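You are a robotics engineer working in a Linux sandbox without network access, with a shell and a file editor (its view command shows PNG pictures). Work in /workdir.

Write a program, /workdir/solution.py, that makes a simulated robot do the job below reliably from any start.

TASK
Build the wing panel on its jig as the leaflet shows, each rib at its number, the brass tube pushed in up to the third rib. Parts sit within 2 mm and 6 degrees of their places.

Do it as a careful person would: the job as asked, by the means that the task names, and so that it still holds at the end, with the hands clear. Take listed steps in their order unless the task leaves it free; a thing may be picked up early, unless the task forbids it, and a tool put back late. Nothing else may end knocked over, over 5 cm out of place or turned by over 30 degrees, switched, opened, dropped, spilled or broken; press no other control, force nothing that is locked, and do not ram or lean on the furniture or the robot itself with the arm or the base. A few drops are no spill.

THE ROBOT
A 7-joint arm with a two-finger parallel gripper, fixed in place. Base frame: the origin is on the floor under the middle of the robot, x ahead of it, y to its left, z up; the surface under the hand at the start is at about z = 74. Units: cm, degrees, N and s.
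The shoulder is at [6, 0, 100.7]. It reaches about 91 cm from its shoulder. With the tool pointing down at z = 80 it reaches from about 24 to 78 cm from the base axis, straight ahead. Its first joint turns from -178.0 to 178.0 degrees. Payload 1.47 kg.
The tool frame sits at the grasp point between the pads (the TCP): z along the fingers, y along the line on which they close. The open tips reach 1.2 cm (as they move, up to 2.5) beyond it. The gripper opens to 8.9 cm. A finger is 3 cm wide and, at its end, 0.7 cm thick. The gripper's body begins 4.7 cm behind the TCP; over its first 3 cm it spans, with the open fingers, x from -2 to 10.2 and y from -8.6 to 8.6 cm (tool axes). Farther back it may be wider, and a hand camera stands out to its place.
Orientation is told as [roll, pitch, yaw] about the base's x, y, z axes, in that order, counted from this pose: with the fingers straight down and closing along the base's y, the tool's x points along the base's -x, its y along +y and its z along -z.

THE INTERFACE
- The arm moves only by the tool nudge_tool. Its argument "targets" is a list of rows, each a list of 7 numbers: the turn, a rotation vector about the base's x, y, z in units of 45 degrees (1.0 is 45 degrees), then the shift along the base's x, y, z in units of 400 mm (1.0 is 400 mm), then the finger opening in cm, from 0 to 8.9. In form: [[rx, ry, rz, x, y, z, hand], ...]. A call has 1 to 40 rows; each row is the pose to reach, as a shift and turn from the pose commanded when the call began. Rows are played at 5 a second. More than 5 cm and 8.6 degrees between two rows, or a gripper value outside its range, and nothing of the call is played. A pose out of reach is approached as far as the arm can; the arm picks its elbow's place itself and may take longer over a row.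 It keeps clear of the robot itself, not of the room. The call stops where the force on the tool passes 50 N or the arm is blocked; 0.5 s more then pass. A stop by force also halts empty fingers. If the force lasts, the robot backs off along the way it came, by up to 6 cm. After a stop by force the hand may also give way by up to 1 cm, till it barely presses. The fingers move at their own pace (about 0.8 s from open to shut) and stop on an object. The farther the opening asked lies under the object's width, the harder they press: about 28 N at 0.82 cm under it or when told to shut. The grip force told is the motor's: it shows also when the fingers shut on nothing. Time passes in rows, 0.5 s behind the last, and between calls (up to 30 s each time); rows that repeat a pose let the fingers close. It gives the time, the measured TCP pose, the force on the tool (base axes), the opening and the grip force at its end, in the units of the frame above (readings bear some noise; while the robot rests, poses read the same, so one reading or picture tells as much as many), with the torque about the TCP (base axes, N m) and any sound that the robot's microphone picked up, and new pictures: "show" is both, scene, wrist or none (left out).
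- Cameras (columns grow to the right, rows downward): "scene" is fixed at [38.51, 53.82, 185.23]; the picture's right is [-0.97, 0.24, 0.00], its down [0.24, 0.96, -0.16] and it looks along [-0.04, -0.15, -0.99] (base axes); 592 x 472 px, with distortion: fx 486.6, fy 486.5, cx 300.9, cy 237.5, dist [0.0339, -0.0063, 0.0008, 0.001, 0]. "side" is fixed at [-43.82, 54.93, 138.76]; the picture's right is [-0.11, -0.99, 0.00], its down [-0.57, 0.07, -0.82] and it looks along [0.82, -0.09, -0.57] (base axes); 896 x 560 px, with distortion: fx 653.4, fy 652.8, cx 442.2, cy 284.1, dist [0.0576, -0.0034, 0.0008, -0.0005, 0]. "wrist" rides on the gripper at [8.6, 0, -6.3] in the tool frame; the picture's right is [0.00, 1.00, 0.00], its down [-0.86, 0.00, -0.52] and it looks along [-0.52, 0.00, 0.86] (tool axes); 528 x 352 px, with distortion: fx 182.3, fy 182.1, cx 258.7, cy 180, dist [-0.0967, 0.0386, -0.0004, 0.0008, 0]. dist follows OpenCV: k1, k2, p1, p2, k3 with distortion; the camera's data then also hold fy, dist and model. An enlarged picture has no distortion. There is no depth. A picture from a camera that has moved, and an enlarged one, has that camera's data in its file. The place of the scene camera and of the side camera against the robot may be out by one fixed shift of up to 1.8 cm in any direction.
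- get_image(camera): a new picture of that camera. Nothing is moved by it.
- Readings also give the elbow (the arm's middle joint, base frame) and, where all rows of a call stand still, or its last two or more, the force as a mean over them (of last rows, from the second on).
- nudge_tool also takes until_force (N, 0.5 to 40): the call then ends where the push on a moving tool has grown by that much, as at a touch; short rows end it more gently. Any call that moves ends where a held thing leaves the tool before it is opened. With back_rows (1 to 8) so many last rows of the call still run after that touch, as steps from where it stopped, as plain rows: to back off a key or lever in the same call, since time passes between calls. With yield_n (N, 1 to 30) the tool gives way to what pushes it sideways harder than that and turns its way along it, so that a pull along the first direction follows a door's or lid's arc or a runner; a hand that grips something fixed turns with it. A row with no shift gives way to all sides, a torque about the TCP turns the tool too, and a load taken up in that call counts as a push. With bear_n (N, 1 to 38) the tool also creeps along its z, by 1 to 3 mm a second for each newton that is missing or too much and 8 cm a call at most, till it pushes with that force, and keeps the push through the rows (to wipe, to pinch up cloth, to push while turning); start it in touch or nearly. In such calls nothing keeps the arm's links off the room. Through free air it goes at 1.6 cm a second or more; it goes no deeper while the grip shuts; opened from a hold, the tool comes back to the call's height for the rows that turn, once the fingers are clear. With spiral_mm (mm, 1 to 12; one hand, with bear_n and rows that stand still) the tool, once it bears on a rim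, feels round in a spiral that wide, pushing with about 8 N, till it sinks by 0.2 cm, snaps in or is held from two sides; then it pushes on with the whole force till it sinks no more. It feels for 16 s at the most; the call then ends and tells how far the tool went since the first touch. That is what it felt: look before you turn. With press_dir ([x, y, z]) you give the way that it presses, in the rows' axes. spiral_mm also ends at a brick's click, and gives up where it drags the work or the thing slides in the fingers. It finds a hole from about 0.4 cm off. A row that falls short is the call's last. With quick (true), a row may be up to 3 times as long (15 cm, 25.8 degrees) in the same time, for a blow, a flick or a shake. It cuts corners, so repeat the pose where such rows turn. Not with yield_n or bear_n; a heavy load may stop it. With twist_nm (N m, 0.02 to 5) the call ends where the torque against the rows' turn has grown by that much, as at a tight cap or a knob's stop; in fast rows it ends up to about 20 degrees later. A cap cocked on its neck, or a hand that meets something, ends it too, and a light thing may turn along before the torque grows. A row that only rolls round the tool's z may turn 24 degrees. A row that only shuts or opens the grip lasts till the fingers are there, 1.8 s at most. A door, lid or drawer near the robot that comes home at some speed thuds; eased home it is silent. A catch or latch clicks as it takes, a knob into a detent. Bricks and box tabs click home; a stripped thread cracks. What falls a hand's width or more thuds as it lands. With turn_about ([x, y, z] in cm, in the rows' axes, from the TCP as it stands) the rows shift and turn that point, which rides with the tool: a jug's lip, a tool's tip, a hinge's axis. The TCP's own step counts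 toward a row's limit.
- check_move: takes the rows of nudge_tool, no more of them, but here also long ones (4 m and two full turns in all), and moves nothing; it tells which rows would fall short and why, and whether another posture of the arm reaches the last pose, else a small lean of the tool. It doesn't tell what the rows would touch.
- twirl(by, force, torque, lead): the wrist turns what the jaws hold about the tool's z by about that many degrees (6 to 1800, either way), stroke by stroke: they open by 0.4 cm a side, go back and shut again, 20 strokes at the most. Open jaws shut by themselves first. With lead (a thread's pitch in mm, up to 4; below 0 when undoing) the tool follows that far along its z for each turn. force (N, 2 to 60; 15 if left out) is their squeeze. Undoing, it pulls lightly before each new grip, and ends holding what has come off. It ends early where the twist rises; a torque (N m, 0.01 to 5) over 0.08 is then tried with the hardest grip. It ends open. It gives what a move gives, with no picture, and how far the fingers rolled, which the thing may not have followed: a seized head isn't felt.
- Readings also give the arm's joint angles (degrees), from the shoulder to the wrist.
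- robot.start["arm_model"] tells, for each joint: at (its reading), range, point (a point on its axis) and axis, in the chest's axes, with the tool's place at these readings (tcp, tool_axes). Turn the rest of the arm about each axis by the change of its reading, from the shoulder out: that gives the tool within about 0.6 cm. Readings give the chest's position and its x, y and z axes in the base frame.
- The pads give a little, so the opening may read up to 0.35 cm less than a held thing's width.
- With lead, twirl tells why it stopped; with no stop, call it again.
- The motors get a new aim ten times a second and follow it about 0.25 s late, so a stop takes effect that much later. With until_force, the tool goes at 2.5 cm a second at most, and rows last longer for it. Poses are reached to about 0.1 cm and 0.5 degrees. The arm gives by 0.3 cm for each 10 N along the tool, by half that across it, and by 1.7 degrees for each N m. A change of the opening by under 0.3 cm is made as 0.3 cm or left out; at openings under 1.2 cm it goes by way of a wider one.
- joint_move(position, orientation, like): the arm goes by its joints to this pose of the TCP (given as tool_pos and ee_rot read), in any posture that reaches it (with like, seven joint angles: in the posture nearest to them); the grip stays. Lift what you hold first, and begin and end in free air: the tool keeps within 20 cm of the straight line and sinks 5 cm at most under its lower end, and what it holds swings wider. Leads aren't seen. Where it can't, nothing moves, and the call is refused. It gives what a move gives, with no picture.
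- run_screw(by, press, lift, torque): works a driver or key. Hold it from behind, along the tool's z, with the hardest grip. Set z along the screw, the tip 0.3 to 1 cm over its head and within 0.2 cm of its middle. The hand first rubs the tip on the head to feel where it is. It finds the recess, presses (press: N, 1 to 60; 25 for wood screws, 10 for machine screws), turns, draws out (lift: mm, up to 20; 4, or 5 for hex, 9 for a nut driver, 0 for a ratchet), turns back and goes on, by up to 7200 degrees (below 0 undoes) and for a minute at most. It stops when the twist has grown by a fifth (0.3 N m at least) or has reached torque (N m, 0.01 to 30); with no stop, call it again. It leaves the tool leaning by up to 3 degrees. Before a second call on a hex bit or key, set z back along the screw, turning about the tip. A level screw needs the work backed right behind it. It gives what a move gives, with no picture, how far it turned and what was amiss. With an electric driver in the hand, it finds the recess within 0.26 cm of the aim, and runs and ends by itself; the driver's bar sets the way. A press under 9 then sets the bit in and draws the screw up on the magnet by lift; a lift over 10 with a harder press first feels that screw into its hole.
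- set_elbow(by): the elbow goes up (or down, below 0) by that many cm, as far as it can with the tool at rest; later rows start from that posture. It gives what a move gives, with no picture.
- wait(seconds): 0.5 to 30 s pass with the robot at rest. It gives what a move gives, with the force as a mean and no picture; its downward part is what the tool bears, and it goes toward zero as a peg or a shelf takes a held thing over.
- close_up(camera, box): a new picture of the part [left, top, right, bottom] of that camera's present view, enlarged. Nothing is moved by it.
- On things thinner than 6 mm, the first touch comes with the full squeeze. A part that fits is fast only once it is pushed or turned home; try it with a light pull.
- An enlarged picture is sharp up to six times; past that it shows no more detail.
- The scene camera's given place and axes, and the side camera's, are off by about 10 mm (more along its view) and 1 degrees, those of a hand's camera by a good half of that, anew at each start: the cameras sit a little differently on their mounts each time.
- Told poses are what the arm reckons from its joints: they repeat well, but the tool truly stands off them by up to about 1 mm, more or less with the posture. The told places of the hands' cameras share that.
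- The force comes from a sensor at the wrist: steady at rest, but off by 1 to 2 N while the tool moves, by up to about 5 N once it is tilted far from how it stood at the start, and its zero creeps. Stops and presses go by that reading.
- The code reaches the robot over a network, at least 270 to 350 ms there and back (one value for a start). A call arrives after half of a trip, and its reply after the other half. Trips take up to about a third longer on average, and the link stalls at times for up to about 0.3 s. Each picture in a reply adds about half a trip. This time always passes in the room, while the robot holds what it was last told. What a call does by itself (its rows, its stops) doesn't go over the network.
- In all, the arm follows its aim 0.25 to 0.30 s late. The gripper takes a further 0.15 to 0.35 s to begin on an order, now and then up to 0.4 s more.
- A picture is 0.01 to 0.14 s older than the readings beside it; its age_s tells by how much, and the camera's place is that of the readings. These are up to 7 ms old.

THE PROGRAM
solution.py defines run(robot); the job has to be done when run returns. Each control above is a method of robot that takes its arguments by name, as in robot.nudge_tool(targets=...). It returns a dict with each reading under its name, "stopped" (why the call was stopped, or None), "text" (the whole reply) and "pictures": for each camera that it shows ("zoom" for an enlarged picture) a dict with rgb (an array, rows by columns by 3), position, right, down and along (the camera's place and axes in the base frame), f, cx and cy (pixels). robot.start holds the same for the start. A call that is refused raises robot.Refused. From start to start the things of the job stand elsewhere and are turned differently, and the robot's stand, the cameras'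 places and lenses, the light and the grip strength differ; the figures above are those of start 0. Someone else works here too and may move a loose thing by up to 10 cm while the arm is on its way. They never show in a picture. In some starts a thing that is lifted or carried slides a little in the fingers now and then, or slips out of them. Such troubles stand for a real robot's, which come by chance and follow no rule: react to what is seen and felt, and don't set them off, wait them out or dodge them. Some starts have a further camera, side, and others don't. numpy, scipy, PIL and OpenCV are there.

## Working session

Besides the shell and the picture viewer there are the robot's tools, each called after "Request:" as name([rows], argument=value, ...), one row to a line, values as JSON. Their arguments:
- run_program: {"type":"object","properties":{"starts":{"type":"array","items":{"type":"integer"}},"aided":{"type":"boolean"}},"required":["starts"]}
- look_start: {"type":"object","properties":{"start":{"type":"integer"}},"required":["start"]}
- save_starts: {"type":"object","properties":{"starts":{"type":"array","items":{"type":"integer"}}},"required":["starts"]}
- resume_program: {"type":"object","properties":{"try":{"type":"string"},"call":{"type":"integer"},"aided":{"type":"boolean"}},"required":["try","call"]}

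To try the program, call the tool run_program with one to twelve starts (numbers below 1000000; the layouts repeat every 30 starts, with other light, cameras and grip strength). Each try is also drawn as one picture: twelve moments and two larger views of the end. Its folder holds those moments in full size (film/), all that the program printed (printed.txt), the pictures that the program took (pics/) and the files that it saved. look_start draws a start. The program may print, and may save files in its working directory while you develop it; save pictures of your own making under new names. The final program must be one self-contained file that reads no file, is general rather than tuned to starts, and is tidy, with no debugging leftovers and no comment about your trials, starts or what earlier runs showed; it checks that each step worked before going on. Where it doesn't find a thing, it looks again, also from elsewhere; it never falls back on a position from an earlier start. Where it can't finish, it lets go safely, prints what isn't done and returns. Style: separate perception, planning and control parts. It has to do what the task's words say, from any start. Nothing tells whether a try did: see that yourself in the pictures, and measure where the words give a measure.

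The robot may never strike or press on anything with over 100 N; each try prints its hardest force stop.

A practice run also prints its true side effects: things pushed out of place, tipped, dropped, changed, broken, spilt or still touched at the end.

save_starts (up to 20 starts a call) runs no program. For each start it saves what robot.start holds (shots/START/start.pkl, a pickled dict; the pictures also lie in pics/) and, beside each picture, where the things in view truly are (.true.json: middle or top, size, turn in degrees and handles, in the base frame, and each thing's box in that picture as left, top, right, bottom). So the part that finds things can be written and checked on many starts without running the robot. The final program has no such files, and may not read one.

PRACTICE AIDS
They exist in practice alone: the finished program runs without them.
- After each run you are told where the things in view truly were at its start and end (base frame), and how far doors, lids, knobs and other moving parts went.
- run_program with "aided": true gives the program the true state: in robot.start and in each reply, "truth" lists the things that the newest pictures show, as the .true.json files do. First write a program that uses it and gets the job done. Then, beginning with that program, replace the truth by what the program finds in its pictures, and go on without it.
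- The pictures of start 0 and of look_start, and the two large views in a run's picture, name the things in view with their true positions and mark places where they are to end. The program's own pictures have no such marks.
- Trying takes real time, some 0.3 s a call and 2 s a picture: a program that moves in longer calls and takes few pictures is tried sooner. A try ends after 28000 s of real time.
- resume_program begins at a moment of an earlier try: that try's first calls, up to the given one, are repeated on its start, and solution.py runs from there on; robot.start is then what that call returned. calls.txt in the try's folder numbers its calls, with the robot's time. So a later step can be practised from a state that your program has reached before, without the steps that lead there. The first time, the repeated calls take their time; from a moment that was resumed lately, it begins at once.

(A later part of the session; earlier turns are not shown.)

```bash
cd /workdir && cat src/70_scout.py src/80_job.py
```

```text
# ======================================================================================
# Looking about
# ======================================================================================

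GOOD_MATCH = 0.45
SEARCH_SPOTS = [((24, 0), 90), ((43, 0), 90), ((0, 2), 90), ((-22, 0), 90), ((-38, 0), 135),
                ((22, -6), 180), ((44, 0), 10), ((2, 2), 180), ((-24, 0), 180)]


class Scout:
    """Finds the jig and the parts, and measures the parts where they sit."""

    def __init__(self, robot, pilot, parts):
        self.robot, self.pilot, self.parts = robot, pilot, parts
        self.arm, self.eye = pilot.arm, pilot.eye

    def of_kind(self, *kinds):
        return [part for part in self.parts if part.kind in kinds]

    # ---------------------------------------------------------------- the jig

    def sight_jig(self):
        """Brings the camera over the jig and corrects the board's pose by what it sees."""
        views = [View(picture) for picture in self.robot.start["pictures"].values()]
        for distance in (30, 38, 34):
            self.pilot.set_board(find_board(views))
            self.pilot.look_from((0, 4, JIG_TOP), (90,), distance)
            view = self.eye.wide()
            fit = find_jig(view, np.eye(4))
            if fit.match > GOOD_MATCH:
                self.pilot.set_board(self.arm.board @ shift(*fit.pose[:3, 3]) @ turn("z", bearing(fit.pose[:3, 0])))
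                return
            view.camera = view.told
            views = [view, View(self.robot.get_image(camera="scene")["pictures"]["scene"])]
        raise Trouble("the jig was not found")

    def calibrate(self):
        """Finds the board's exact pose and how the camera sits on the hand."""
        arm = self.arm
        arm.set_fingers(0)
        sightings = []
        for x, heading, lean in ((0, 180, 0), (6, 135, 0), (0, 90, 15), (-6, 45, 0), (0, 0, 0), (0, 90, 0)):
            if self.pilot.look_from((x, 6.5, JIG_TOP), (heading,), 21, (lean,)):
                view = self.eye.wide()
                fit = find_jig(view, np.eye(4))
                if fit.match > GOOD_MATCH:
                    sightings.append((view, fit.pose))
        if len(sightings) < 4:
            raise Trouble("the jig was not seen clearly enough")
        above = shift(0, 7, JIG_TOP + finger_reach(0) + 2) @ hand(90)
        self.pilot.travel(above)
        arm.follow([above], 0.5, guard=4)
        if arm.follow([raised(above, -4)], 0.12, guard=3):
            raise Trouble("the jig's top was not felt")
        level = arm.tool[2, 3] - finger_reach(0) - JIG_TOP
        self.eye.mount, correction = calibrate(sightings, self.eye.mount, level)
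        self.pilot.set_board(arm.board @ correction)

    # ---------------------------------------------------------------- the parts, where they are kept

    def survey_ribs(self, headings=(180, 160)):
        sightings = {}
        for stands in np.reshape(STANDS, (-1, 2)):
            if self.pilot.look_from((stands.mean(), 6, 1.8), headings, 19, (-10, 0)):
                view = self.eye.close([(x, y, z) for x in stands for y in (-3, 15) for z in (0.6, 3)], 0.5)
                sightings.update({x: [view] for x in stands})
        for rib, frame in name_ribs(sightings, self.of_kind("rib")).items():
            if not rib.done:
                rib.pose = frame

    def survey_rods(self):
        self.pilot.look_from((0, -11, RACK_TOP), (90,), 21, (20,))
        wide = self.eye.wide()
        ends = [self.eye.close([(x * side, y, 1.5) for x in (11, 19.5) for y in (-16, -5)], 0.5) for side in (-1, 1)]
        for kind, guess in reversed(scan_rack(wide)):
            part = next((part for part in self.of_kind(kind) if part.pose is None), None)
            if part:
                fit = fit_shape(ends, part.shape, guess, (0.4, 0.15, 0.04, 0, 0.1, 0.7), FURNITURE)
                if fit.match > 0.35:
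                    part.pose = fit.pose

    def survey_tube(self):
        tube, = self.of_kind("tube")
        self.pilot.look_from(CRADLE, (90, 45), 17)
        view = self.eye.close(CRADLE + tube.shape.corners, 1.5)
        fit = fit_shape([view], tube.shape, shift(*CRADLE), (0.6, 0.1, 0.04, 0, 0.2, 0.5), FURNITURE)
        if fit.match > GOOD_MATCH:
            tube.pose = fit.pose

    def survey(self):
        self.survey_rods()
        self.survey_tube()
        self.survey_ribs()
        self.search(self.of_kind(*SMALL), SEARCH_SPOTS[:2])

    # ---------------------------------------------------------------- the parts, anywhere

    def examine(self, blob, part):
        """Looks at a blob from two sides, and gives the part its pose if that is what lies there."""
        views = []
        for headings in ((90, 135, 45, 180), (180, 0, 215)):
            if self.pilot.look_from(blob.place, headings, 17):
                views.append(self.eye.close(blob.place, max(3.6, blob.length / 2 + 1)))
        for leaning in (False, True) if views else ():
            fit = best_pose(views, part.shape, resting_poses(part, blob, leaning), surroundings(self.parts, part), 1.8)
            if fit.match > 0.52:
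                part.pose = nearest_twin(part, fit.pose)
                return

    def search(self, parts, spots):
        """Looks for the parts from over one spot after another."""
        for (x, y), heading in spots:
            missing = [part for part in parts if part.pose is None]
            if not missing or not self.pilot.look_from((x, y, 0), (heading,), 32, (20,)):
                continue
            region = (x - 16, x + 16, -18.5, 21)
            view = self.eye.close([(x, y, 0) for x in region[:2] for y in region[2:]])
            blobs = sorted(foreign_blobs(view, surroundings(self.parts), region), key=lambda blob: -blob.area)
            for part in missing:
                for blob in [blob for blob in blobs if may_be(blob, part)][:3]:
                    if part.pose is None:
                        self.examine(blob, part)

    def find(self, part):
        spots = SEARCH_SPOTS
        if part.trace is not None:
            x = float(np.clip(part.trace[0], -38, 43))
            spots = [((x, 0), 90 if x > -25 else 135), ((x, 0), 180), *sorted(spots, key=lambda spot: abs(spot[0][0] - x))]
        self.search([part], spots)
        if part.pose is None:
            raise Trouble("it was not found")

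    # ---------------------------------------------------------------- the parts on the jig

    def inspect(self, parts):
        """Measures parts against the jig, each from two directions, and notes whether they are seated."""
        points = np.vstack([carry(part.seat, part.shape.points) for part in parts])
        low, high = points[:, 0].min(), points[:, 0].max()
        stations = np.linspace(low + 4.5, high - 4.5, 2 + (len(parts) > 1)) if high - low > 15 else [(low + high) / 2]
        views = []
        for k, x in enumerate(stations):
            near = points[np.abs(points[:, 0] - x) < 7.5]
            for lean in (0, 42)[::-1 if k % 2 else 1]:
                if self.pilot.look_from((near.min(axis=0) + near.max(axis=0)) / 2, (135, 90), 18, (lean,)):
                    view = self.eye.close(near)
                    view.camera = inverse(self.pilot.jig_offset()) @ view.camera
                    views.append(view)
        for part in parts:
            spread = np.r_[0.2, 0.2, 0.2, np.minimum(3, 12 / lever_arms(part.shape))]
            spread[3] *= part.kind in (*SMALL, "rib")
            bodies = surroundings(self.parts, part)
            fit = fit_shape(views, part.shape, part.seat, spread, bodies)
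            if fit.match < 0.6:
                fit = max(fit, fit_shape(views, part.shape, part.seat, 3 * spread, bodies), key=lambda fit: fit.match)
            part.pose, part.trace = fit.pose if fit.match > 0.4 else None, part.seat[:3, 3]
            part.done = is_seated(part)


# ======================================================================================
# Handling
# ======================================================================================

# How far a part may have shifted in the fingers, in its own axes.
PLAY_IN_FINGERS = {"rib": (0.04, 0.3, 0.25, 3, 0.3, 0.3), "spar": (0.25, 0.04, 0.15, 0.3, 1.5, 0.3),
                   "stringer": (0.25, 0.04, 0.15, 0.3, 1.5, 0.3), "tube": (0.2, 0.04, 0.15, 0, 2, 0.3),
                   "mount": (0.25, 0.04, 0.2, 0.5, 5, 0.5), "servo": (0.25, 0.04, 0.2, 0.5, 5, 0.5)}

# From how far a part is brought slowly to its seat.
RUN_UP = {"rib": 1.2, "mount": 2.2, "servo": 1.9, "spar": 1.3, "stringer": 1.3, "tube": 2 * RIB_PITCH + 0.9 - TUBE_STUB}

# Where a seat is felt for, across the way in.
PROBES = [(0, 0), (0, 0.13), (0, -0.13), (0.13, 0), (-0.13, 0), (0.12, 0.2), (-0.12, -0.2), (0.12, -0.2), (-0.12, 0.2),
          (0, 0.32), (0, -0.32), (0.28, 0), (-0.28, 0)]


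class Fitter:
    """Picks parts up and sets them down."""

    def __init__(self, pilot, parts):
        self.pilot, self.parts = pilot, parts
        self.arm, self.planner = pilot.arm, pilot.planner

    def pick(self, move):
        arm, pilot, part, grasp = self.arm, self.pilot, move.part, move.grasp
        pilot.travel(part.pose @ grasp.grip)
        arm.set_fingers(max(move.opening, 2.5))
        spread = (0.2, 0.2, 0.1, 2, 2, 3) if part.kind in SMALL else (0.15, 0.15, 0.04, 0.2, 0.2, 0.3)
        views = pilot.near_views(part, part.pose)
        fit = fit_shape(views, part.shape, part.pose, spread, surroundings(self.parts, part))
        part.trace = part.pose[:3, 3]
        if fit.match < 0.4:
            part.pose = None
            raise Trouble("it is no longer where it was")
        part.pose = fit.pose
        tool = part.pose @ grasp.grip
        arm.set_fingers(move.opening)
        arm.follow([raised(drawn_back(tool, 3.2), max(0.0, arm.aim[2, 3] - tool[2, 3] - 3.2))], 2.0, rest=0)
        arm.settle(drawn_back(tool, 3.2))
        if not arm.follow([tool], 0.35, guard=4):
            arm.follow([drawn_back(arm.aim, 3.2)], 1.0)
            raise Trouble("the fingers met something")
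        arm.set_fingers(max(0.0, grasp.width - 1.5))
        if abs(arm.width - grasp.width) > 0.25:
            arm.set_fingers(move.opening)
            arm.follow([drawn_back(arm.aim, 3.2)], 1.0)
            part.pose = None
            raise Trouble("the fingers missed it")
        pilot.held, pilot.hold = part, inverse(arm.tool) @ part.pose
        pilot.hold[1, 3] = inverse(grasp.grip)[1, 3]
        part.pose = None
        arm.follow([raised(arm.aim, 1.2)], 0.4, rest=0)

    def measure_hold(self):
        """Measures how the held part sits in the fingers. A small change is as likely to be the
        picture's error as a slide, so it counts half."""
        pilot, part = self.pilot, self.pilot.held
        if self.arm.width < self.arm.opening + 0.12:
            raise Slip("the fingers are empty")
        views = pilot.near_views(part, self.arm.tool @ pilot.hold)
        guess, play = views[0].tool @ pilot.hold, np.array(PLAY_IN_FINGERS[part.kind])
        near, far = (fit_shape(views, part.shape, guess, scale * play) for scale in (1, 2.5))
        fit = far if far.match > near.match + 0.06 else near
        if fit.match > 0.3:
            small = displacement(part, guess, fit.pose) < (0.5 if part.kind in RODS else 0.25)
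            pilot.hold = inverse(views[0].tool) @ blend(guess, fit.pose, 0.5 if small else 1.0)

    def let_go(self):
        pilot, part = self.pilot, self.pilot.held
        opening, _ = self.planner.widest_opening(part, self.arm.tool, self.arm.width, (1.0, 0.7, 0.45))
        part.pose, pilot.held = nearest_twin(part, self.arm.tool @ pilot.hold), None
        self.arm.set_fingers(opening)

    def feel_into(self, target, on_jig):
        """Brings the held part to the target by feel, trying beside it where it doesn't go in.
        Tells whether it got there."""
        arm, pilot, part = self.arm, self.pilot, self.pilot.held
        threading = on_jig and part.kind == "tube"
        axes = turn("y", -90)[:3, :3] if threading else np.eye(3)       # the third axis leads back out
        distance = RUN_UP[part.kind] if on_jig else 1.5
        pilot.travel(shift(*axes @ (0, 0, distance)) @ target @ inverse(pilot.hold))
        if threading:
            arm.follow([shift(*axes @ (0, 0, distance + 1)) @ target @ inverse(pilot.hold)], 1.5)
        place = pilot.jig_offset() @ target if on_jig else target
        for probe in PROBES[:3] if part.kind in RODS else PROBES:
            self.measure_hold()
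            goal = shift(*axes @ (*probe, 0)) @ place @ inverse(pilot.hold)
            if self.planner.room(part, goal, arm.width) < -0.1 - 0.3 * (not on_jig):
                return False
            arm.settle(shift(*axes @ (0, 0, distance)) @ goal)
            arm.follow([shift(*axes @ (0, 0, 0 if threading else -0.6)) @ goal], 0.15, guard=4 if threading else 6)
            short = (arm.tool[:3, 3] - goal[:3, 3]) @ axes[:, 2]
            if short < 0.25 or (part.kind in RODS and self.rock_in(goal)):
                return True
            distance = short + 0.6
            arm.follow([shift(*axes @ (0, 0, 0.6)) @ arm.aim], 0.3)
        return False

    def rock_in(self, goal):
        """Eases a rod that binds in its notches down by small moves to either side."""
        for side in (0.06, -0.06, 0.12, -0.12):
            self.arm.follow([shift(y=side, z=self.arm.tool[2, 3] - goal[2, 3] + 0.05) @ goal], 0.1, rest=0)
            self.arm.follow([shift(y=side, z=-0.6) @ goal], 0.12, guard=8)
            if self.arm.tool[2, 3] - goal[2, 3] < 0.25:
                return True
        return False

    def push_tube(self, tube):
        """Pushes the tube's end with the shut fingers until its other end meets W3."""
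        arm = self.arm
        end = carry(tube.pose, (tube.shape.least[0], 0, 0))
        behind = pinch((end[0] - 2.3, tube.seat[1, 3], tube.seat[2, 3] - 0.5), hand(180), 0).grip
        arm.follow([raised(arm.aim, 1.3), raised(behind, 1.3)], 1.0)
        arm.set_fingers(0)
        home = shift(x=tube.seat[0, 3] - tube.pose[0, 3] + 0.75) @ behind
        if arm.follow([behind, shift(x=-0.4) @ home], 0.2, guard=4):
            arm.follow([shift(x=0.5) @ home], 0.06, guard=3)
        arm.follow([shift(x=-1) @ arm.aim], 0.5)

    def carry_out(self, move):
        self.pick(move)
        if not self.feel_into(move.target, move.seating) and move.part.kind not in RODS:
            raise Trouble("it did not go in")
        self.let_go()
        if move.seating and move.part.kind == "tube":
            self.push_tube(move.part)

    def unload(self):
        """Lays down what is in the fingers: on a proper rest if it can, else on the open mat."""
        pilot, part = self.pilot, self.pilot.held
        if part.kind == "tube" and self.arm.tool[2, 3] < SAFE_HEIGHT:
            self.arm.follow([shift(x=station(0) - 1 - carry(self.arm.tool @ pilot.hold, part.shape.most)[0]) @ self.arm.aim], 0.5)
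        rest = self.planner.way_out(part, self.arm.tool @ pilot.hold, pilot.hold, self.arm.width)
        if rest is None or not self.feel_into(rest, False):
            axes = pose(axes=(self.arm.aim @ pilot.hold)[:3, :3])
            goal = laid(part, axes, *PARKING[0]) @ inverse(pilot.hold)
            pilot.travel(goal)
            self.arm.follow([raised(goal, TABLE_Z)], 0.25, guard=4)
        self.let_go()


# ======================================================================================
# The job
# ======================================================================================

TRIES_PER_PART = 12


class Job:
    def __init__(self, robot):
        self.parts = make_parts()
        self.pilot = Pilot(robot, self.parts)
        self.scout = Scout(robot, self.pilot, self.parts)
        self.fitter = Fitter(self.pilot, self.parts)

    def next_move(self, part, failures):
        """The best move that the arm can make; after failures, a later one."""
        moves = list(itertools.islice(filter(self.pilot.can_do, itertools.islice(self.pilot.planner.moves(part), 25)), failures + 1))
        if not moves:
            part.trace, part.pose = part.pose[:3, 3], None
            raise Trouble("no way was found to take hold of it")
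        return moves[failures % len(moves)]

    def empty_hand(self, trouble):
        """Gets ready to go on after a trouble."""
        pilot = self.pilot
        if pilot.held and not isinstance(trouble, Slip):
            try:
                self.fitter.unload()
            except Slip:
                pass
        if pilot.held:
            pilot.held.trace, pilot.held = carry(pilot.arm.tool @ pilot.hold, (0, 0, 0)), None

    def install(self, part):
        failures = 0
        for _ in range(TRIES_PER_PART):
            try:
                if part.pose is None:
                    self.scout.find(part)
                move = self.next_move(part, failures)
                self.fitter.carry_out(move)
                if move.seating:
                    self.scout.inspect([part])
                if part.done:
                    return
            except Trouble as trouble:
                print(f"{part.name}: {trouble}")
                failures = failures + 1 if part.pose is not None else 0
                self.empty_hand(trouble)
        raise Trouble(f"the {part.name} could not be fitted")

    def build(self):
        self.scout.sight_jig()
        self.scout.calibrate()
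        self.scout.survey()
        for _ in range(3):
            for part in self.parts:
                if not part.done:
                    self.install(part)
            self.scout.inspect(self.parts)
            if all(part.done for part in self.parts):
                return

    def stand_clear(self):
        if self.pilot.planner.shoulder is not None:
            self.pilot.travel(shift(10, -6, 22) @ hand(90))


def run(robot):
    job = Job(robot)
    for step in (job.build, job.stand_clear):
        try:
            step()
        except Trouble as trouble:
            print(f"Stopped: {trouble}.")
    undone = [part.name for part in job.parts if not part.done]
    print("Not in place: " + ", ".join(undone) if undone else "The wing panel is built.")
```

```bash
cd /workdir && cat dev/hook.py dev/full.py dev/fv.py dev/viz.py dev/mont.py dev/plan_test.py build.sh tr.py; ls runs
```

```text
# ---------------- development harness (not part of the final program)
import pickle as _pk, os as _os, sys as _sys, time as _time
np.set_printoptions(suppress=True, linewidth=220, precision=2)
class Spy:
    def __init__(s, robot, n=0):
        s._r = robot; s.start = robot.start; s.Refused = robot.Refused; s.n = n; s.clock = 0; s.last = None; s.truth = None
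    def __getattr__(s, name):
        f = getattr(s._r, name)
        def call(**kw):
            s.n += 1; r = f(**kw); s.clock = r.get('clock', s.clock)
            if 'tool_pos' in r: s.last = {k: v for k, v in r.items() if k != 'pictures'}
            if r.get('truth'): s.truth = r['truth']
            for l in r['text'].split('\n'):
                if ('stopped' in l and 'as much as was asked' not in l) or 'sound' in l or 'heard' in l or ('reach' in l and 'every row' not in l) or 'fall short' in l: dbg('  !!', l[:200])
            return r
        return call
_log = open('debug.txt', 'w'); _spy = None; _fits = []
def dbg(*a): print(f'[{_spy.n if _spy else 0}]', *a, file=_log, flush=True)
_print = print
def print(*a, **k):
    _print(*a, **k)
    if 'file' not in k: dbg('PRINT', *a)
def _pv(v):
    if not hasattr(v, 'vid'):
        _pv.k = getattr(_pv, 'k', 0) + 1; v.vid = _pv.k
        _os.makedirs('views', exist_ok=True); cv2.imwrite(f'views/{v.vid}.png', v.image.astype(np.uint8), [cv2.IMWRITE_PNG_COMPRESSION, 1])
    d = {k: x for k, x in v.__dict__.items() if k not in ('image', 'screens')}
    d['screens'] = [(_sn(s), f) for s, f in v.screens]
    return d
_names = {}
def _sn(s):
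    for k, x in globals().items():
        if x is s: return k
    return _names.get(id(s), '?')
_fit0 = fit_shape
def fit_shape(views, shape, guess, spread, bodies=(), search=True):
    f = _fit0(views, shape, guess, spread, bodies, search); fr = _sys._getframe(1); who = fr.f_code.co_name
    if who == '<genexpr>': who = fr.f_back.f_code.co_name
    if who not in ('find_jig', 'name_ribs', 'best_pose', 'fit_apart', '<listcomp>', 'max'):
        _fits.append(dict(who=who, views=[_pv(v) for v in views], shape=_sn(shape), guess=guess, spread=spread, bodies=[(_sn(s), x) for s, x in bodies], pose=f.pose))
        dbg(f'  fit#{len(_fits)-1}', who, _sn(shape), 'd', step_of(inverse(guess) @ f.pose), 'm', round(f.match, 2), f.count)
    return f
_bp0 = best_pose
def best_pose(views, shape, guesses, bodies, *a):
    t = _time.process_time(); f = _bp0(views, shape, guesses, bodies, *a)
    _fits.append(dict(who='best', views=[_pv(v) for v in views], shape=_sn(shape), guess=f.pose, guesses=guesses, spread=None, bodies=[(_sn(s), x) for s, x in bodies], pose=f.pose))
    dbg(f'  fit#{len(_fits)-1} best', _sn(shape), step_of(f.pose), 'm', round(f.match, 2), f.count, 't', round(_time.process_time() - t, 1)); return f
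_fb0 = foreign_blobs
def foreign_blobs(view, bodies, region):
    b = _fb0(view, bodies, region)
    _fits.append(dict(who='blobs', views=[_pv(view)], region=region, bodies=[(_sn(s), x) for s, x in bodies]))
    dbg(f'  fit#{len(_fits)-1} blobs', *[f'{x.place.round(1)} L{x.length:.1f} A{x.area:.1f} b{x.blue:.1f};' for x in b if x.area > 1.2]); return b
_fo0 = Arm.follow
def _follow(s, poses, stride=4.0, guard=None, rest=1, **kw):
    r = _fo0(s, poses, stride, guard, rest, **kw)
    if (guard and not r) or np.abs(s.force).max() > 3: dbg('  move', 'ok' if r else 'TOUCH', 'at', s.tool[:3, 3], 'togo', poses[-1][:3, 3] - s.tool[:3, 3], 'f', s.force.round(1), 'w', s.width)
    return r
Arm.follow = _follow
_co0 = Fitter.carry_out
def _carry_out(s, m):
    t = m.part.pose @ m.grasp.grip
    dbg('MOVE', m.part.name, 'seat' if m.seating else f'to {step_of(m.target).round(1)}', 'from', step_of(m.part.pose).round(1), 'grip', m.grasp.grip[:3, 3].round(1), 'hd', round(split_heading(t)[0]), 'tilt', split_heading(t)[1].round(), 'op', round(m.opening, 1))
    return _co0(s, m)
Fitter.carry_out = _carry_out
_in0 = Job.install
def _install(s, part):
    checkpoint(s, str(s.parts.index(part))); dbg('==', part.name, 'clock', _spy.clock); _in0(s, part)
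Job.install = _install
_eh0 = Job.empty_hand
def _empty(s, t):
    _eh0(s, t); checkpoint(s, f't{_spy.n}')
Job.empty_hand = _empty
_su0 = Scout.survey
def _survey(s):
    checkpoint(_job, 'cal'); _su0(s); show_state(_job)
Scout.survey = _survey
def checkpoint(job, tag):
    a = job.pilot.arm; p = job.pilot
    _pk.dump(dict(n=_spy.n, start={k: v for k, v in _spy.start.items()} if tag == 'cal' or not _os.path.exists('cp_cal.pkl') else 'cp_cal', board=a.board, aim=a._aim, opening=a.opening, mount=p.eye.mount, last=_spy.last,
                  parts=[(x.pose, x.trace, x.done) for x in job.parts], held=job.parts.index(p.held) if p.held else None, hold=p.hold), open(f'cp_{tag}.pkl', 'wb'))
    _pk.dump(_fits, open('fits.pkl', 'wb'))
    with open('cps.txt', 'a') as f: f.write(f'{tag} {_spy.n}\n')
def make_job(robot, cp=None):
    global _spy, _job
    _spy = Spy(robot)
    if cp:
        d = _pk.load(open('/workdir/runs/' + cp + '.pkl', 'rb')); _spy.n = d['n']
        _spy.start = _pk.load(open('/workdir/runs/' + cp.split('/')[0] + '/cp_cal.pkl', 'rb'))['start'] if d['start'] == 'cp_cal' else d['start']
    job = _job = Job(_spy); p = job.pilot
    for x in job.parts: _names.setdefault(id(x.shape), x.name)
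    if cp:
        p.set_board(d['board']); p.arm._aim = d['aim']; p.arm.opening = d['opening']; p.eye.mount = d['mount']
        p.arm._read(d['last']); _spy.last = d['last']
        for x, v in zip(job.parts, d['parts']): x.pose, x.trace, x.done = v
        if d['held'] is not None: p.held, p.hold = job.parts[d['held']], d['hold']
    return job
def show_state(job):
    p = job.pilot
    dbg('board', step_of(p.arm.board), 'mount', step_of(inverse(p.eye.told_mount) @ p.eye.mount), 'shoulder', p.planner.shoulder)
    dbg('   ', *[f'{x.name}: {None if x.pose is None else step_of(x.pose).round(1)[:6 if x.kind in SMALL else 2]};' for x in job.parts])
def guarded(job, f):
    try: f()
    except Trouble as t: print('Stopped', t)
    finally: checkpoint(job, 'end')
    print('undone:', [x.name for x in job.parts if not x.done])
def run(robot):
    job = make_job(robot)
    guarded(job, lambda: (job.build(), job.stand_clear()))
# usage: fv.py RUN fit# [fit# ...]   -> v/m.png
import sys; sys.path.insert(0,'/workdir/dev')
from viz import *
import lib
PARTS=make_parts()
def shp(n):
    if hasattr(lib,n): return getattr(lib,n)
    return next(p.shape for p in PARTS if p.name==n)
def load(run):
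    import glob
    d=glob.glob(f'/workdir/runs/{run}*')[0]
    F=pickle.load(open(d+'/fits.pkl','rb'))
    def V(x):
        v=View.__new__(View); v.__dict__.update(x); v.image=cv2.imread(f"{d}/views/{x[chr(118)+chr(105)+chr(100)]}.png").astype(np.float32)
        v.screens=[(shp(s),f) for s,f in x['screens']]; return v
    def get(k):
        f=dict(F[k]); f['views']=[V(x) for x in f['views']]; f['bodies']=[(shp(s),x) for s,x in f['bodies'] if s!='?']
        if 'shape' in f: f['name']=f['shape']; f['shape']=shp(f['shape'])
        return f
    return get
if __name__=='__main__':
    import os
    get=load(sys.argv[1]); ims=[]; k=float(os.environ.get('K',1.5)); crop=eval(os.environ.get('CROP','None'))
    for n in sys.argv[2:]:
        f=get(int(n))
        for v in f['views']:
            if 'shape' in f and not os.environ.get('RAW'): ims.append(overlay(v,[(f['shape'],f['pose'])],f['bodies'],k,crop))
            else: ims.append(cv2.resize(v.image.astype(np.uint8),None,fx=k,fy=k,interpolation=cv2.INTER_CUBIC))
    mont(ims,'/workdir/v/m.png',int(os.environ.get('COLS',2)))
import sys,pickle,time; sys.path.insert(0,'/workdir/dev')
from lib import *
from mont import mont
np.set_printoptions(suppress=True,linewidth=200,precision=3)
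def overlay(view,items,bodies=(),k=2,crop=None):
    im=cv2.resize(view.image.astype(np.uint8),None,fx=k,fy=k,interpolation=cv2.INTER_CUBIC);allp=[]
    for n,(shape,frame) in enumerate(items):
        s=EdgeScan(view,shape,frame,[b for b in bodies if b[0] is not shape],np.zeros(6))
        if not s.count: continue
        m,w=s.marks(np.zeros(s.count),.7);good=w*np.exp(-.5*(m/.9)**2)>.4
        for p,g in zip(s.pixels,good): cv2.circle(im,tuple(np.rint(((p+.5)*k-.5)*16).astype(int)),10,(0,255,0) if g else (255,0,255),-1,cv2.LINE_AA,4)
        allp.append(s.pixels)
    if crop and allp:
        c=((np.vstack(allp).min(0)+np.vstack(allp).max(0))/2*k).astype(int);w,h=crop
        x=int(np.clip(c[0]-w//2,0,max(0,im.shape[1]-w)));y=int(np.clip(c[1]-h//2,0,max(0,im.shape[0]-h)));im=im[y:y+h,x:x+w]
    return im
import sys
from PIL import Image
def mont(files, out, cols=2, scale=1.0):
    ims=[Image.open(f).convert('RGB') if isinstance(f,str) else Image.fromarray(f) for f in files]
    if scale!=1: ims=[i.resize((int(i.width*scale),int(i.height*scale)),Image.LANCZOS) for i in ims]
    W=max(i.width for i in ims);H=max(i.height for i in ims)
    rows=(len(ims)+cols-1)//cols
    M=Image.new('RGB',(W*cols,H*rows))
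    for k,i in enumerate(ims): M.paste(i,((k%cols)*W,(k//cols)*H))
    M.save(out)
if __name__=='__main__':
    mont(sys.argv[3:], 'v/m.png', int(sys.argv[1]), float(sys.argv[2]))
import sys; sys.path.insert(0,'/workdir/dev'); sys.path.insert(0,'/workdir')
from viz import *
import tr
def setup(s):
    T=tr.things(s); c,yaw,z=tr.board(T); B=shift(*c,z+1.5)@turn('z',yaw); parts=make_parts()
    st=pickle.load(open(f'/workdir/shots/{s}/start.pkl','rb')); pl=Planner(st['arm_model'],parts)
    pl.shoulder=carry(inverse(B),np.array(st['chest position'])+st['arm_model']['point'][1])
    for p,x in zip(parts[1:9],(30.7,-30.7,-41.1,41.1,-25.5,35.9,-35.9,25.5)): p.pose=shift(x,2,.6)
    for k,y,z in ((0,-12.2,1.5),(13,-15.3,1.5),(11,-5.9,1.45),(12,-9.1,1.45)): parts[k].pose=shift(0,y,z)
    parts[14].pose=shift(*CRADLE)
    for k,n in ((9,'servo mount'),(10,'aileron servo')):
        t=[t for t in T if t['name']==n]
        if not t: parts[k].pose=shift(30,-10,1.4 if k==10 else .55); continue
        t=t[0]
        parts[k].pose=shift(*carry(inverse(B),t['centre']))@turn('z',t['yaw']-yaw)@turn('x' if t['tilt']>80 else 'y',t['tilt'])
    return parts,pl
if __name__=='__main__':
  for s in sys.argv[1:]:
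    parts,pl=setup(s); print('start',s,pl.shoulder.round(),[step_of(p.pose).round(1) for p in parts[9:11]]); out=[]
    for p in parts:
        for k in range(6):
            t=time.time(); m=next(pl.moves(p),None)
            if m is None: print('  NONE',p.name); break
            tool=m.part.pose@m.grasp.grip
            if not m.seating or p.kind in SMALL: print('  ',m.part.name,'seat' if m.seating else step_of(m.target).round(1),m.grasp.grip[:3,3].round(1),round(split_heading(tool)[0]),split_heading(tool)[1].round(),round(m.opening,1),round(time.time()-t,1))
            else: out.append(f"{m.grasp.cost:.1f}/{m.opening:.1f}")
            m.part.pose=m.target
            if m.seating: break
        p.pose=p.seat; p.done=True
    print('   ',*out)
#!/bin/bash
cd /workdir; cat src/*.py > dev/lib.py; cat dev/lib.py "$@" > solution.py
import json,sys,numpy as np,glob
def things(s):
    out={}
    for c in ['scene','side','wrist']:
        try: t=json.load(open(f'shots/{s}/pics/000_{c}.true.json'))['things']
        except FileNotFoundError: continue
        for x in t: out[(x['name'],tuple(x['centre']))]=x
    return list(out.values())
def board(T):
    b=[t for t in T if t['name']=='wing board']
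    if b: return np.array(b[0]['centre'][:2]),b[0]['yaw'],b[0]['centre'][2]-1.5
    t=[t for t in T if t['name']=='joiner tube'][0]
    a=np.radians(t['yaw']);R=np.array([[np.cos(a),-np.sin(a)],[np.sin(a),np.cos(a)]])
    return np.array(t['centre'][:2])-R@[-32,-11],t['yaw'],t['centre'][2]-2.9
if __name__=='__main__':
  for s in sys.argv[1:]:
    T=things(s)
    c,yaw,z=board(T)
    a=np.radians(yaw);R=np.array([[np.cos(a),-np.sin(a)],[np.sin(a),np.cos(a)]])
    print('start',s,'board',c.round(1),yaw,round(z,1),'shoulder in board',(R.T@(np.array([6,0])-c)).round(1))
    L=[]
    for t in T:
        p=R.T@(np.array(t['centre'][:2])-c)
        if t['name']=='panel rib': L.append(f"{t['size'][1]}@({p[0]:.1f},{p[1]:.1f},{(t['yaw']-yaw)%360:.0f})")
        elif t['name'] in('servo mount','aileron servo'):
            print('   ',t['name'],p.round(1),round(t['centre'][2]-z,1),(t['yaw']-yaw)%360,t['tilt'])
    print('   ',' '.join(L))
002_start0
003_start0
004_start0
005_start0
006_start0
007_start0
008_start4
009_start4
010_start4
011_start4
012_start0
```

```bash
cd /workdir && grep -v jig_offset runs/012_start0/debug.txt | head -120; cat runs/012_start0/cps.txt
```

```text
[18]   move TOUCH at [-0.01  7.03  3.9 ] togo [ 0.01 -0.03 -1.8 ] f [ 0.  -0.1  0.7] w 0.0
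[23]   fit#0 survey_rods rear stringer d [0.07 0.   0.   0.   0.01 0.02] m 0.73 490
[23]   fit#1 survey_rods rear stringer d [ 0.07  0.02 -0.    0.    0.    0.05] m 0.7 484
[23]   fit#2 survey_rods lower spar d [ 0.05  0.02 -0.    0.    0.    0.01] m 0.83 480
[23]   fit#3 survey_rods lower spar d [ 0.02  0.26 -0.04 -0.   -0.    0.01] m 0.84 457
[25]   fit#4 survey_tube joiner tube d [ 0.1  -0.02 -0.   -0.    0.01  0.1 ] m 0.86 174
[35]   fit#5 blobs [ 15.5 -14.1   0.7] L2.9 A2.3 b0.0; [ 16.4 -10.8   0.7] L4.4 A6.4 b0.0;
[39]   fit#6 best servo mount [ 17.33 -11.71   0.58  -0.07   0.1   17.98] m 0.88 451 t 1.7
[41]   fit#7 blobs [49.3 -3.  -0.8] L3.4 A7.7 b0.3;
[45]   fit#8 best servo [ 49.47  -2.95  -0.87 -76.87  61.93 -60.09] m 0.58 1020 t 3.2
[45] board [ 36.73  45.29  75.5    0.     0.   -44.93] mount [-0.03  0.49  0.5  -0.19  0.31 -0.25] shoulder [ 10.22 -53.75  25.2 ]
[45]     lower spar: [  0.1 -12.1]; rib W1: [30.8  2. ]; rib W2: [-30.7   2.1]; rib W3: [-41.1   2.1]; rib W4: [41.2  2. ]; rib W5: [-25.5   2.1]; rib W6: [36.  2.]; rib W7: [-36.    2.1]; rib W8: [25.6  2. ]; servo mount: [ 17.3 -11.7   0.6  -0.1   0.1  18. ]; servo: [ 49.5  -2.9  -0.9 -76.9  61.9 -60.1]; rear stringer: [ 0.1 -5.9]; front stringer: [ 0.1 -9. ]; upper spar: [  0.  -15.2]; joiner tube: [-31.9 -11. ];
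[45] == lower spar clock 98.4
[46] MOVE lower spar seat from [  0.1 -12.1   1.5   0.    0.    0. ] grip [-0.  -0.   1.7] hd -180 tilt [-0.  0.  0.] op 1.9
[50]   fit#9 pick lower spar d [0.01 0.01 0.03 0.   0.03 0.02] m 0.89 346
[64]   fit#11 measure_hold lower spar d [ 0.01  0.04 -0.39 -0.01 -2.33 -0.04] m 0.79 301
[64]   fit#12 measure_hold lower spar d [-0.12  0.04 -0.58 -0.01 -2.24 -0.06] m 0.83 298
[68]   move ok at [0.08 3.33 4.61] togo [-0.02 -0.09 -0.21] f [-0.2  1.2  4. ] w 0.61
[82]   fit#17 inspect lower spar d [-0.01 -0.05  0.01  0.   -0.03  0.02] m 0.59 974
[82]   fit#18 inspect lower spar d [-0.1  -0.05  0.   -0.   -0.02  0.02] m 0.59 948
[82] == rib W1 clock 156.1
[83] MOVE rib W1 seat from [30.8  2.   0.6 -0.3  0.1 -0. ] grip [-0.   2.7  2.8] hd 90 tilt [-0.  0.  0.] op 1.6
[87]   fit#19 pick rib W1 d [0.   0.03 0.02 0.03 0.02 0.05] m 0.77 234
[99]   fit#21 measure_hold rib W1 d [ 0.05 -0.05 -0.31 -0.81  0.07 -0.04] m 0.8 187
[99]   fit#22 measure_hold rib W1 d [ 0.05 -0.66 -0.42  1.06 -0.02 -0.03] m 0.8 183
[101]   move ok at [-15.74   6.01   5.39] togo [-0.08 -0.02 -0.23] f [2.5 0.6 3.7] w 0.29
[109]   fit#25 inspect rib W1 d [ 0.06 -0.07 -0.03 -0.27  0.07 -0.05] m 0.79 716
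[109] == rib W2 clock 200.1
[110] MOVE rib W2 seat from [-30.7   2.1   0.6  -0.    0.3  -0. ] grip [-0.   2.5  2.9] hd 90 tilt [5. 0. 0.] op 1.6
[114]   fit#26 pick rib W2 d [ 0.04 -0.07  0.01  0.02  0.02  0.09] m 0.78 394
[128]   fit#28 measure_hold rib W2 d [ 0.04 -0.26 -0.32 -1.22  0.1   0.08] m 0.76 177
[128]   fit#29 measure_hold rib W2 d [ 0.05 -0.58 -0.56 -0.23  0.06  0.1 ] m 0.75 178
[132]   move TOUCH at [-11.28   6.04   6.19] togo [-0.01 -0.01 -0.81] f [0.3 0.7 0.9] w 0.29
[140]   fit#32 inspect rib W2 d [ 0.14 -0.03  0.2  -0.7   0.9   0.48] m 0.58 656
[140]   fit#33 inspect rib W2 d [ 0.19 -0.19  0.09 -2.9   1.09 -0.5 ] m 0.6 633
[141] MOVE rib W2 seat from [-11.1   3.1   2.7  -2.9   1.1  -0.5] grip [-0.   2.7  2.8] hd 90 tilt [-3.  1.  0.] op 1.6
[145]   fit#34 pick rib W2 d [-0.27 -0.12  0.02  0.02 -0.08 -0.04] m 0.77 216
[157]   fit#36 measure_hold rib W2 d [ 0.06 -0.06 -0.05  0.92  0.08  0.16] m 0.7 169
[157]   fit#37 measure_hold rib W2 d [ 0.07 -0.06 -0.05  0.92 -0.17  0.2 ] m 0.7 169
[161]   move TOUCH at [-11.28   6.02   5.48] togo [-0.02 -0.03 -0.67] f [0.6 0.3 0.9] w 0.29
[169]   fit#40 inspect rib W2 d [ 0.13  0.11  0.12 -0.46  1.15  0.53] m 0.58 670
[169]   fit#41 inspect rib W2 d [ 0.33 -0.09 -0.39 -3.35  2.06 -0.9 ] m 0.54 593
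[170] MOVE rib W2 seat from [-11.1   3.4   2.7  -0.5   1.1   0.5] grip [-0.   2.7  2.8] hd 91 tilt [-0.  1.  0.] op 1.6
[174]   fit#42 pick rib W2 d [ 0.1   0.09 -0.01  0.01 -0.41 -1.01] m 0.5 374
[188]   fit#44 measure_hold rib W2 d [ 0.06 -0.04  0.04 -1.22  0.21  0.6 ] m 0.7 174
[188]   fit#45 measure_hold rib W2 d [ 0.08 -0.69  0.07 -0.24  0.12  0.67] m 0.69 164
[190]   move TOUCH at [-11.2    5.87   5.43] togo [-0.08  0.01 -0.67] f [0.2 0.8 1.3] w 0.29
[198]   fit#48 inspect rib W2 d [ 0.14 -0.09  0.16 -0.49  1.01  0.52] m 0.58 677
[198]   fit#49 inspect rib W2 d [ 0.54 -0.54 -0.85  0.71  3.21  0.9 ] m 0.55 565
[199] MOVE rib W2 seat from [-11.1   3.2   2.8  -0.5   1.    0.5] grip [-0.   2.7  2.8] hd 91 tilt [-0.  1.  0.] op 1.6
[203]   fit#50 pick rib W2 d [-0.21 -0.08  0.   -0.03 -0.14 -1.07] m 0.82 372
[216]   fit#52 measure_hold rib W2 d [ 0.06 -0.2  -0.13  0.1   0.14  0.22] m 0.7 172
[216]   fit#53 measure_hold rib W2 d [ 0.08  0.56 -0.04 -3.12 -0.19  0.28] m 0.71 179
[220]   move TOUCH at [-11.25   6.24   5.54] togo [-0.06 -0.04 -0.6 ] f [0.3 0.7 1.5] w 0.29
[228]   fit#56 inspect rib W2 d [ 0.18  0.05  0.14 -0.3   1.32  0.91] m 0.56 656
[228]   fit#57 inspect rib W2 d [ 0.18  0.16  0.15 -0.51  1.19  0.86] m 0.58 659
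[229] MOVE rib W2 seat from [-11.1   3.5   2.7  -0.5   1.2   0.9] grip [-0.   2.7  2.8] hd 91 tilt [-1.  1.  0.] op 1.6
[233]   fit#58 pick rib W2 d [ 0.1   0.   -0.01  0.01 -0.27 -0.91] m 0.48 380
[247]   fit#60 measure_hold rib W2 d [ 0.07 -0.17 -0.09 -1.01  0.18  0.69] m 0.7 172
[247]   fit#61 measure_hold rib W2 d [ 0.08 -0.71 -0.15 -0.25  0.    0.75] m 0.7 164
[251]   move TOUCH at [-11.25   6.19   5.68] togo [-0.06 -0.04 -0.66] f [0.6 0.9 1.3] w 0.32
[259]   fit#64 inspect rib W2 d [ 0.14  0.17  0.16 -0.3   1.17  0.52] m 0.58 655
[259]   fit#65 inspect rib W2 d [ 0.16 -0.14  0.1   0.54  1.73  0.71] m 0.54 646
[260] MOVE rib W2 seat from [-11.1   3.5   2.8  -0.3   1.2   0.5] grip [-0.   2.7  2.8] hd 91 tilt [-0.  1.  0.] op 1.6
[264]   fit#66 pick rib W2 d [ 0.15 -0.02 -0.    0.01 -0.1  -0.74] m 0.38 371
[264] PRINT rib W2: it is no longer where it was
[266]   fit#67 blobs [-11.3 -10.9   0.7] L8.4 A4.1 b0.0; [-11.    2.6   2.3] L4.5 A1.9 b0.0;
[270]   fit#68 best rib W2 [-12.72  -9.15   0.23   0.75  -2.42  89.39] m 0.39 383 t 1.0
[270]   fit#69 best rib W2 [-9.97 -9.09  1.44 21.23 13.06 89.5 ] m 0.41 466 t 1.7
[274]   fit#70 best rib W2 [-9.11  3.13  1.66 -1.64  5.28 89.26] m 0.36 365 t 1.0
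[274]   fit#71 best rib W2 [ -9.46   3.01   1.91 -23.07  22.59  87.94] m 0.48 234 t 1.5
[276]   fit#72 blobs [-11.7 -13.4   0.7] L3.0 A1.3 b0.0; [-10.9   6.5   2.3] L12.8 A7.7 b0.0;
[280]   fit#73 best rib W2 [-9.56  4.13  1.35 -0.91 -0.52 90.97] m 0.3 343 t 1.1
[280]   fit#74 best rib W2 [-9.15  4.44  3.81 27.64 30.37 84.33] m 0.31 364 t 1.7
[282]   fit#75 blobs [-36.8 -15.2   0.7] L1.6 A1.6 b0.0; [-33.9 -11.4   0.7] L3.1 A2.8 b0.0; [-10.5   6.5   2.3] L13.0 A12.1 b0.0;
[286]   fit#76 best rib W2 [-8.69  4.14  1.59  0.12  0.66 91.79] m 0.31 494 t 1.2
[286]   fit#77 best rib W2 [-8.85  4.42  3.73 20.5  31.63 85.43] m 0.36 417 t 1.7
[288]   fit#78 blobs [-11.3  -8.4   0.7] L6.0 A3.1 b0.0; [-11.5   6.4   2.3] L13.2 A12.0 b0.0;
[292]   fit#79 best rib W2 [-9.52  4.13  1.2   1.7   0.57 92.6 ] m 0.3 330 t 1.2
[292]   fit#80 best rib W2 [-9.6   4.43  3.69 26.56 31.06 84.03] m 0.34 366 t 1.9
[296]   fit#81 best rib W2 [-12.74  -9.37   0.03  -0.67   1.27  89.91] m 0.44 291 t 0.9
[296]   fit#82 best rib W2 [-13.1   -8.85   2.38  27.63  28.06  86.66] m 0.52 413 t 1.5
[298]   fit#83 blobs [-17.8 -17.9  -0.8] L5.9 A1.6 b0.0; [-36.3 -15.5   0.7] L6.9 A8.7 b0.0; [-32.4 -11.2   0.7] L10.6 A4.9 b0.0; [-10.3   1.5   2.3] L2.8 A5.1 b0.0;
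[302]   fit#84 best rib W2 [ -34.61  -15.59    0.01    3.66    4.01 -177.76] m 0.27 442 t 1.0
[302]   fit#85 best rib W2 [-37.67 -16.89   6.74  -1.73 -56.56 162.13] m 0.23 24 t 1.8
[306]   fit#86 best rib W2 [ -30.8   -12.67    0.21    2.03    1.64 -179.94] m 0.27 502 t 1.0
[306]   fit#87 best rib W2 [ -34.54  -10.03    2.64  -10.7   -51.85 -169.23] m 0.33 461 t 1.4
[310]   fit#88 best rib W2 [ -16.1   -19.56   -1.5    -9.75    1.89 -175.99] m 0.23 322 t 0.9
[310]   fit#89 best rib W2 [ -16.22  -19.56    3.69    4.46   29.99 -172.24] m 0.37 38 t 1.4
[312]   fit#90 blobs [-11.4 -12.4   0.7] L5.2 A2.9 b0.0; [-11.3   6.4   2.3] L12.9 A10.3 b0.0;
[316]   fit#91 best rib W2 [-9.47  4.17  1.37  0.97  0.3  90.37] m 0.28 367 t 1.1
[316]   fit#92 best rib W2 [-9.37  4.33  3.7  22.59 33.26 85.37] m 0.42 419 t 1.7
[320]   fit#93 best rib W2 [-11.95 -13.26   0.15  -0.71   1.15  89.96] m 0.41 398 t 0.9
[320]   fit#94 best rib W2 [-11.01 -13.3    0.04  30.   -30.53  86.47] m 0.35 384 t 1.4
[322]   fit#95 blobs [-40.8 -11.3   0.7] L9.7 A22.2 b0.0; [-33.7  -9.    0.7] L11.1 A4.5 b0.0; [-41.4  -0.4   0.7] L3.3 A1.3 b0.0; [-28.7   1.1   0.7] L6.5 A3.6 b0.0;
[326]   fit#96 best rib W2 [-38.99 -11.34   0.1    0.7   -1.11  90.22] m 0.3 586 t 1.0
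[326]   fit#97 best rib W2 [-38.84 -10.99   2.11  29.46  28.79  87.06] m 0.38 474 t 1.6
[330]   fit#98 best rib W2 [-35.43 -10.76   0.18   0.03  -1.91 163.74] m 0.19 428 t 1.0
[330]   fit#99 best rib W2 [-35.49 -10.77   1.54   1.63  28.53 165.68] m 0.3 421 t 1.5
[334]   fit#100 best rib W2 [-26.71  -0.57  -0.24   1.38  -8.17  -1.  ] m 0.37 333 t 1.0
[334]   fit#101 best rib W2 [-27.17  -0.76   0.93  16.91  -5.8    4.48] m 0.28 316 t 1.5
[336]   fit#102 blobs
[338]   fit#103 blobs
[340]   fit#104 blobs
[342]   fit#105 blobs [36.7 16.2  0.7] L16.5 A5.0 b0.0;
[346]   fit#106 best rib W2 [  35.82   14.45   -0.17    4.64   -1.08 -178.36] m 0.29 360 t 0.9
[346]   fit#107 best rib W2 [  35.19   14.35    3.49    7.7    27.67 -176.39] m 0.36 518 t 1.5
[346] PRINT rib W2: it was not found
[348]   fit#108 blobs [-11.4 -11.7   0.7] L6.8 A4.2 b0.0; [-10.9   2.7   2.3] L4.6 A2.4 b0.0;
[352]   fit#109 best rib W2 [-10.05 -13.27   0.12  -2.49   2.42  90.12] m 0.42 476 t 1.0
[352]   fit#110 best rib W2 [-11.72 -10.28  -0.18 -19.74  16.93  88.11] m 0.41 331 t 1.5
[356]   fit#111 best rib W2 [-11.78   3.94   1.69   3.16  -3.33  89.96] m 0.37 402 t 0.9
[356]   fit#112 best rib W2 [ -9.1    3.13   1.64 -17.4   18.3   89.11] m 0.42 287 t 1.4
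[358]   fit#113 blobs [-18.2 -17.9  -0.8] L7.9 A2.4 b0.0; [-11.    6.5   2.3] L12.8 A7.4 b0.0;
[362]   fit#114 best rib W2 [-9.3   4.14  1.25  0.48  0.09 91.36] m 0.3 347 t 1.1
[362]   fit#115 best rib W2 [-9.23  4.32  3.69 25.23 32.24 85.49] m 0.33 361 t 1.6
[366]   fit#116 best rib W2 [ -16.27  -19.57   -1.61    0.06    1.13 -177.66] m 0.25 369 t 0.9
[366]   fit#117 best rib W2 [-19.68 -18.9    6.82  -2.2  -51.48 169.75] m 0.34 25 t 1.6
[368]   fit#118 blobs [-36.8 -15.2   0.7] L1.6 A1.5 b0.0; [-33.9 -11.4   0.7] L3.2 A2.8 b0.0; [-10.5   6.5   2.3] L13.1 A11.7 b0.0;
[372]   fit#119 best rib W2 [-8.67  4.21  1.4   2.24  0.43 91.94] m 0.33 420 t 1.1
cal 18
0 45
1 82
2 109
t264 264
t346 346
t427 427
t437 437
t531 531
end 559
```

```bash
cd /workdir && K=1.3 python3 dev/fv.py 012 11 21 28 && ls runs/012_start0
```

```text
calls.txt
cp_0.pkl
cp_1.pkl
cp_2.pkl
cp_cal.pkl
cp_end.pkl
cp_t264.pkl
cp_t346.pkl
cp_t427.pkl
cp_t437.pkl
cp_t531.pkl
cps.txt
debug.txt
film
film.png
fits.pkl
pics
printed.txt
solution.py
views
```

View /workdir/v/m.png

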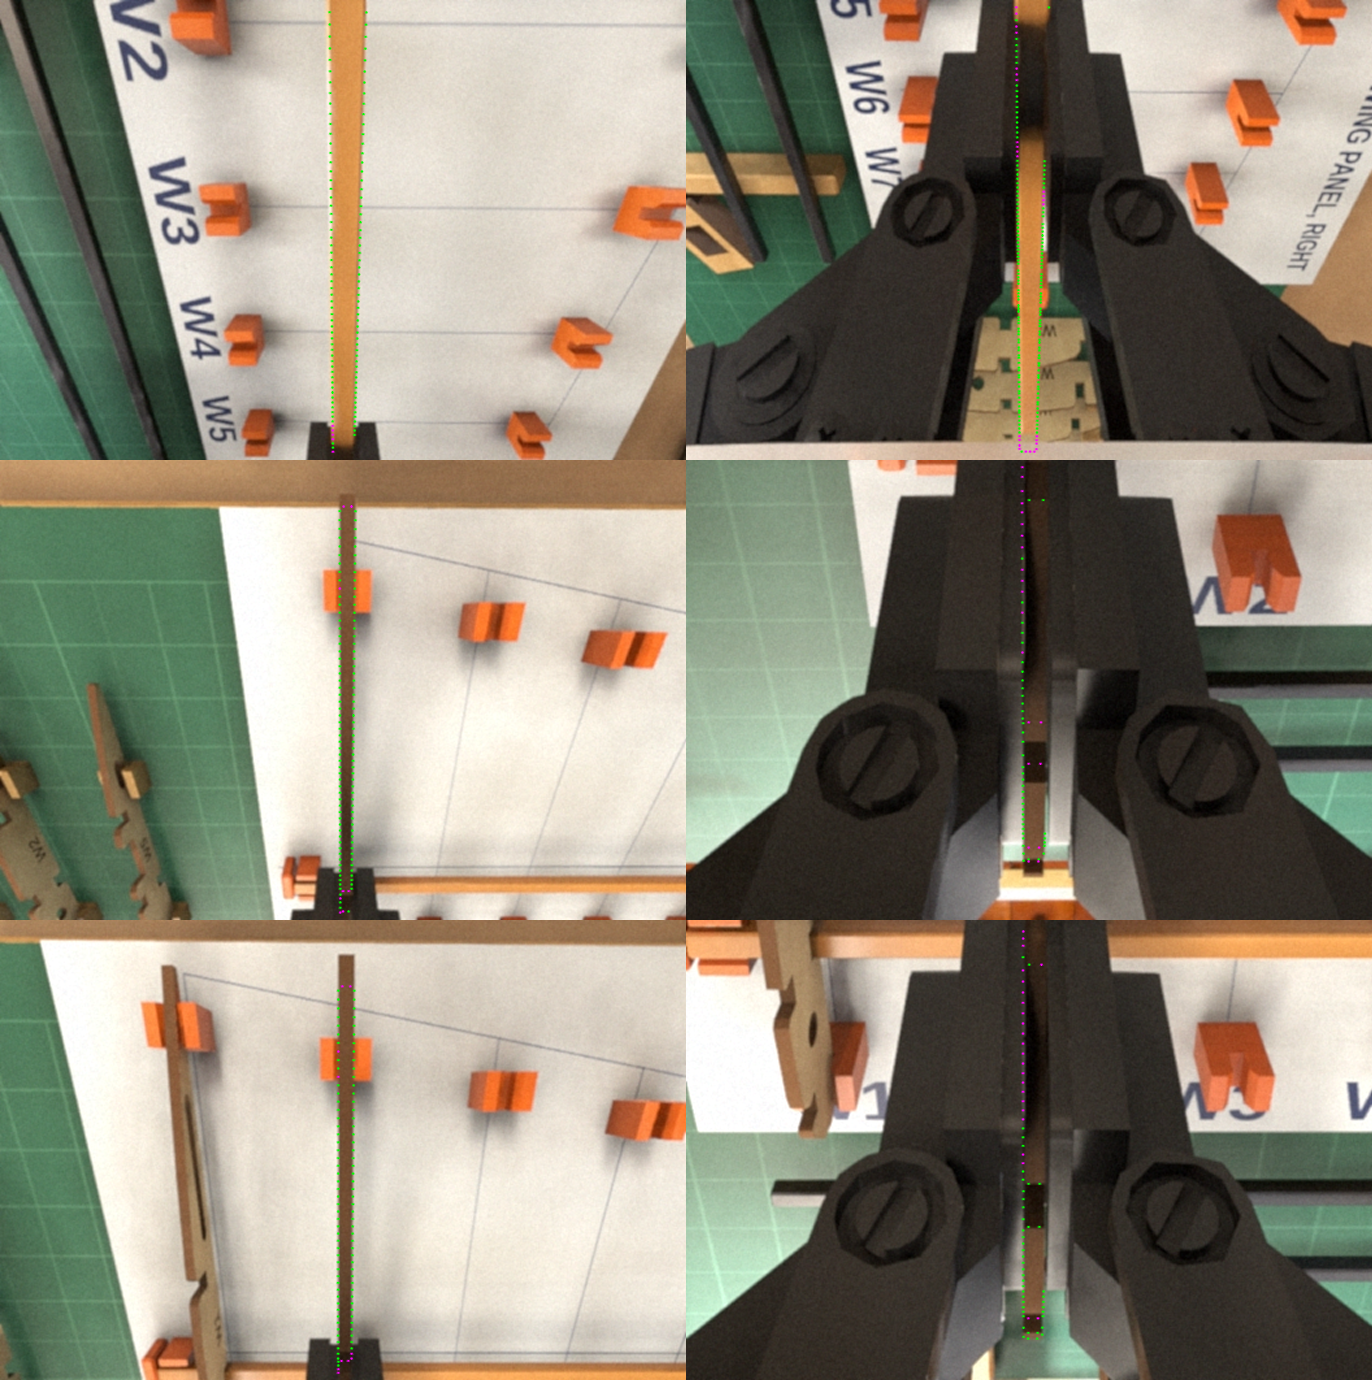

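```bash
cd /workdir && K=1.3 python3 dev/fv.py 012 25 32
```

```text
(no output)
```

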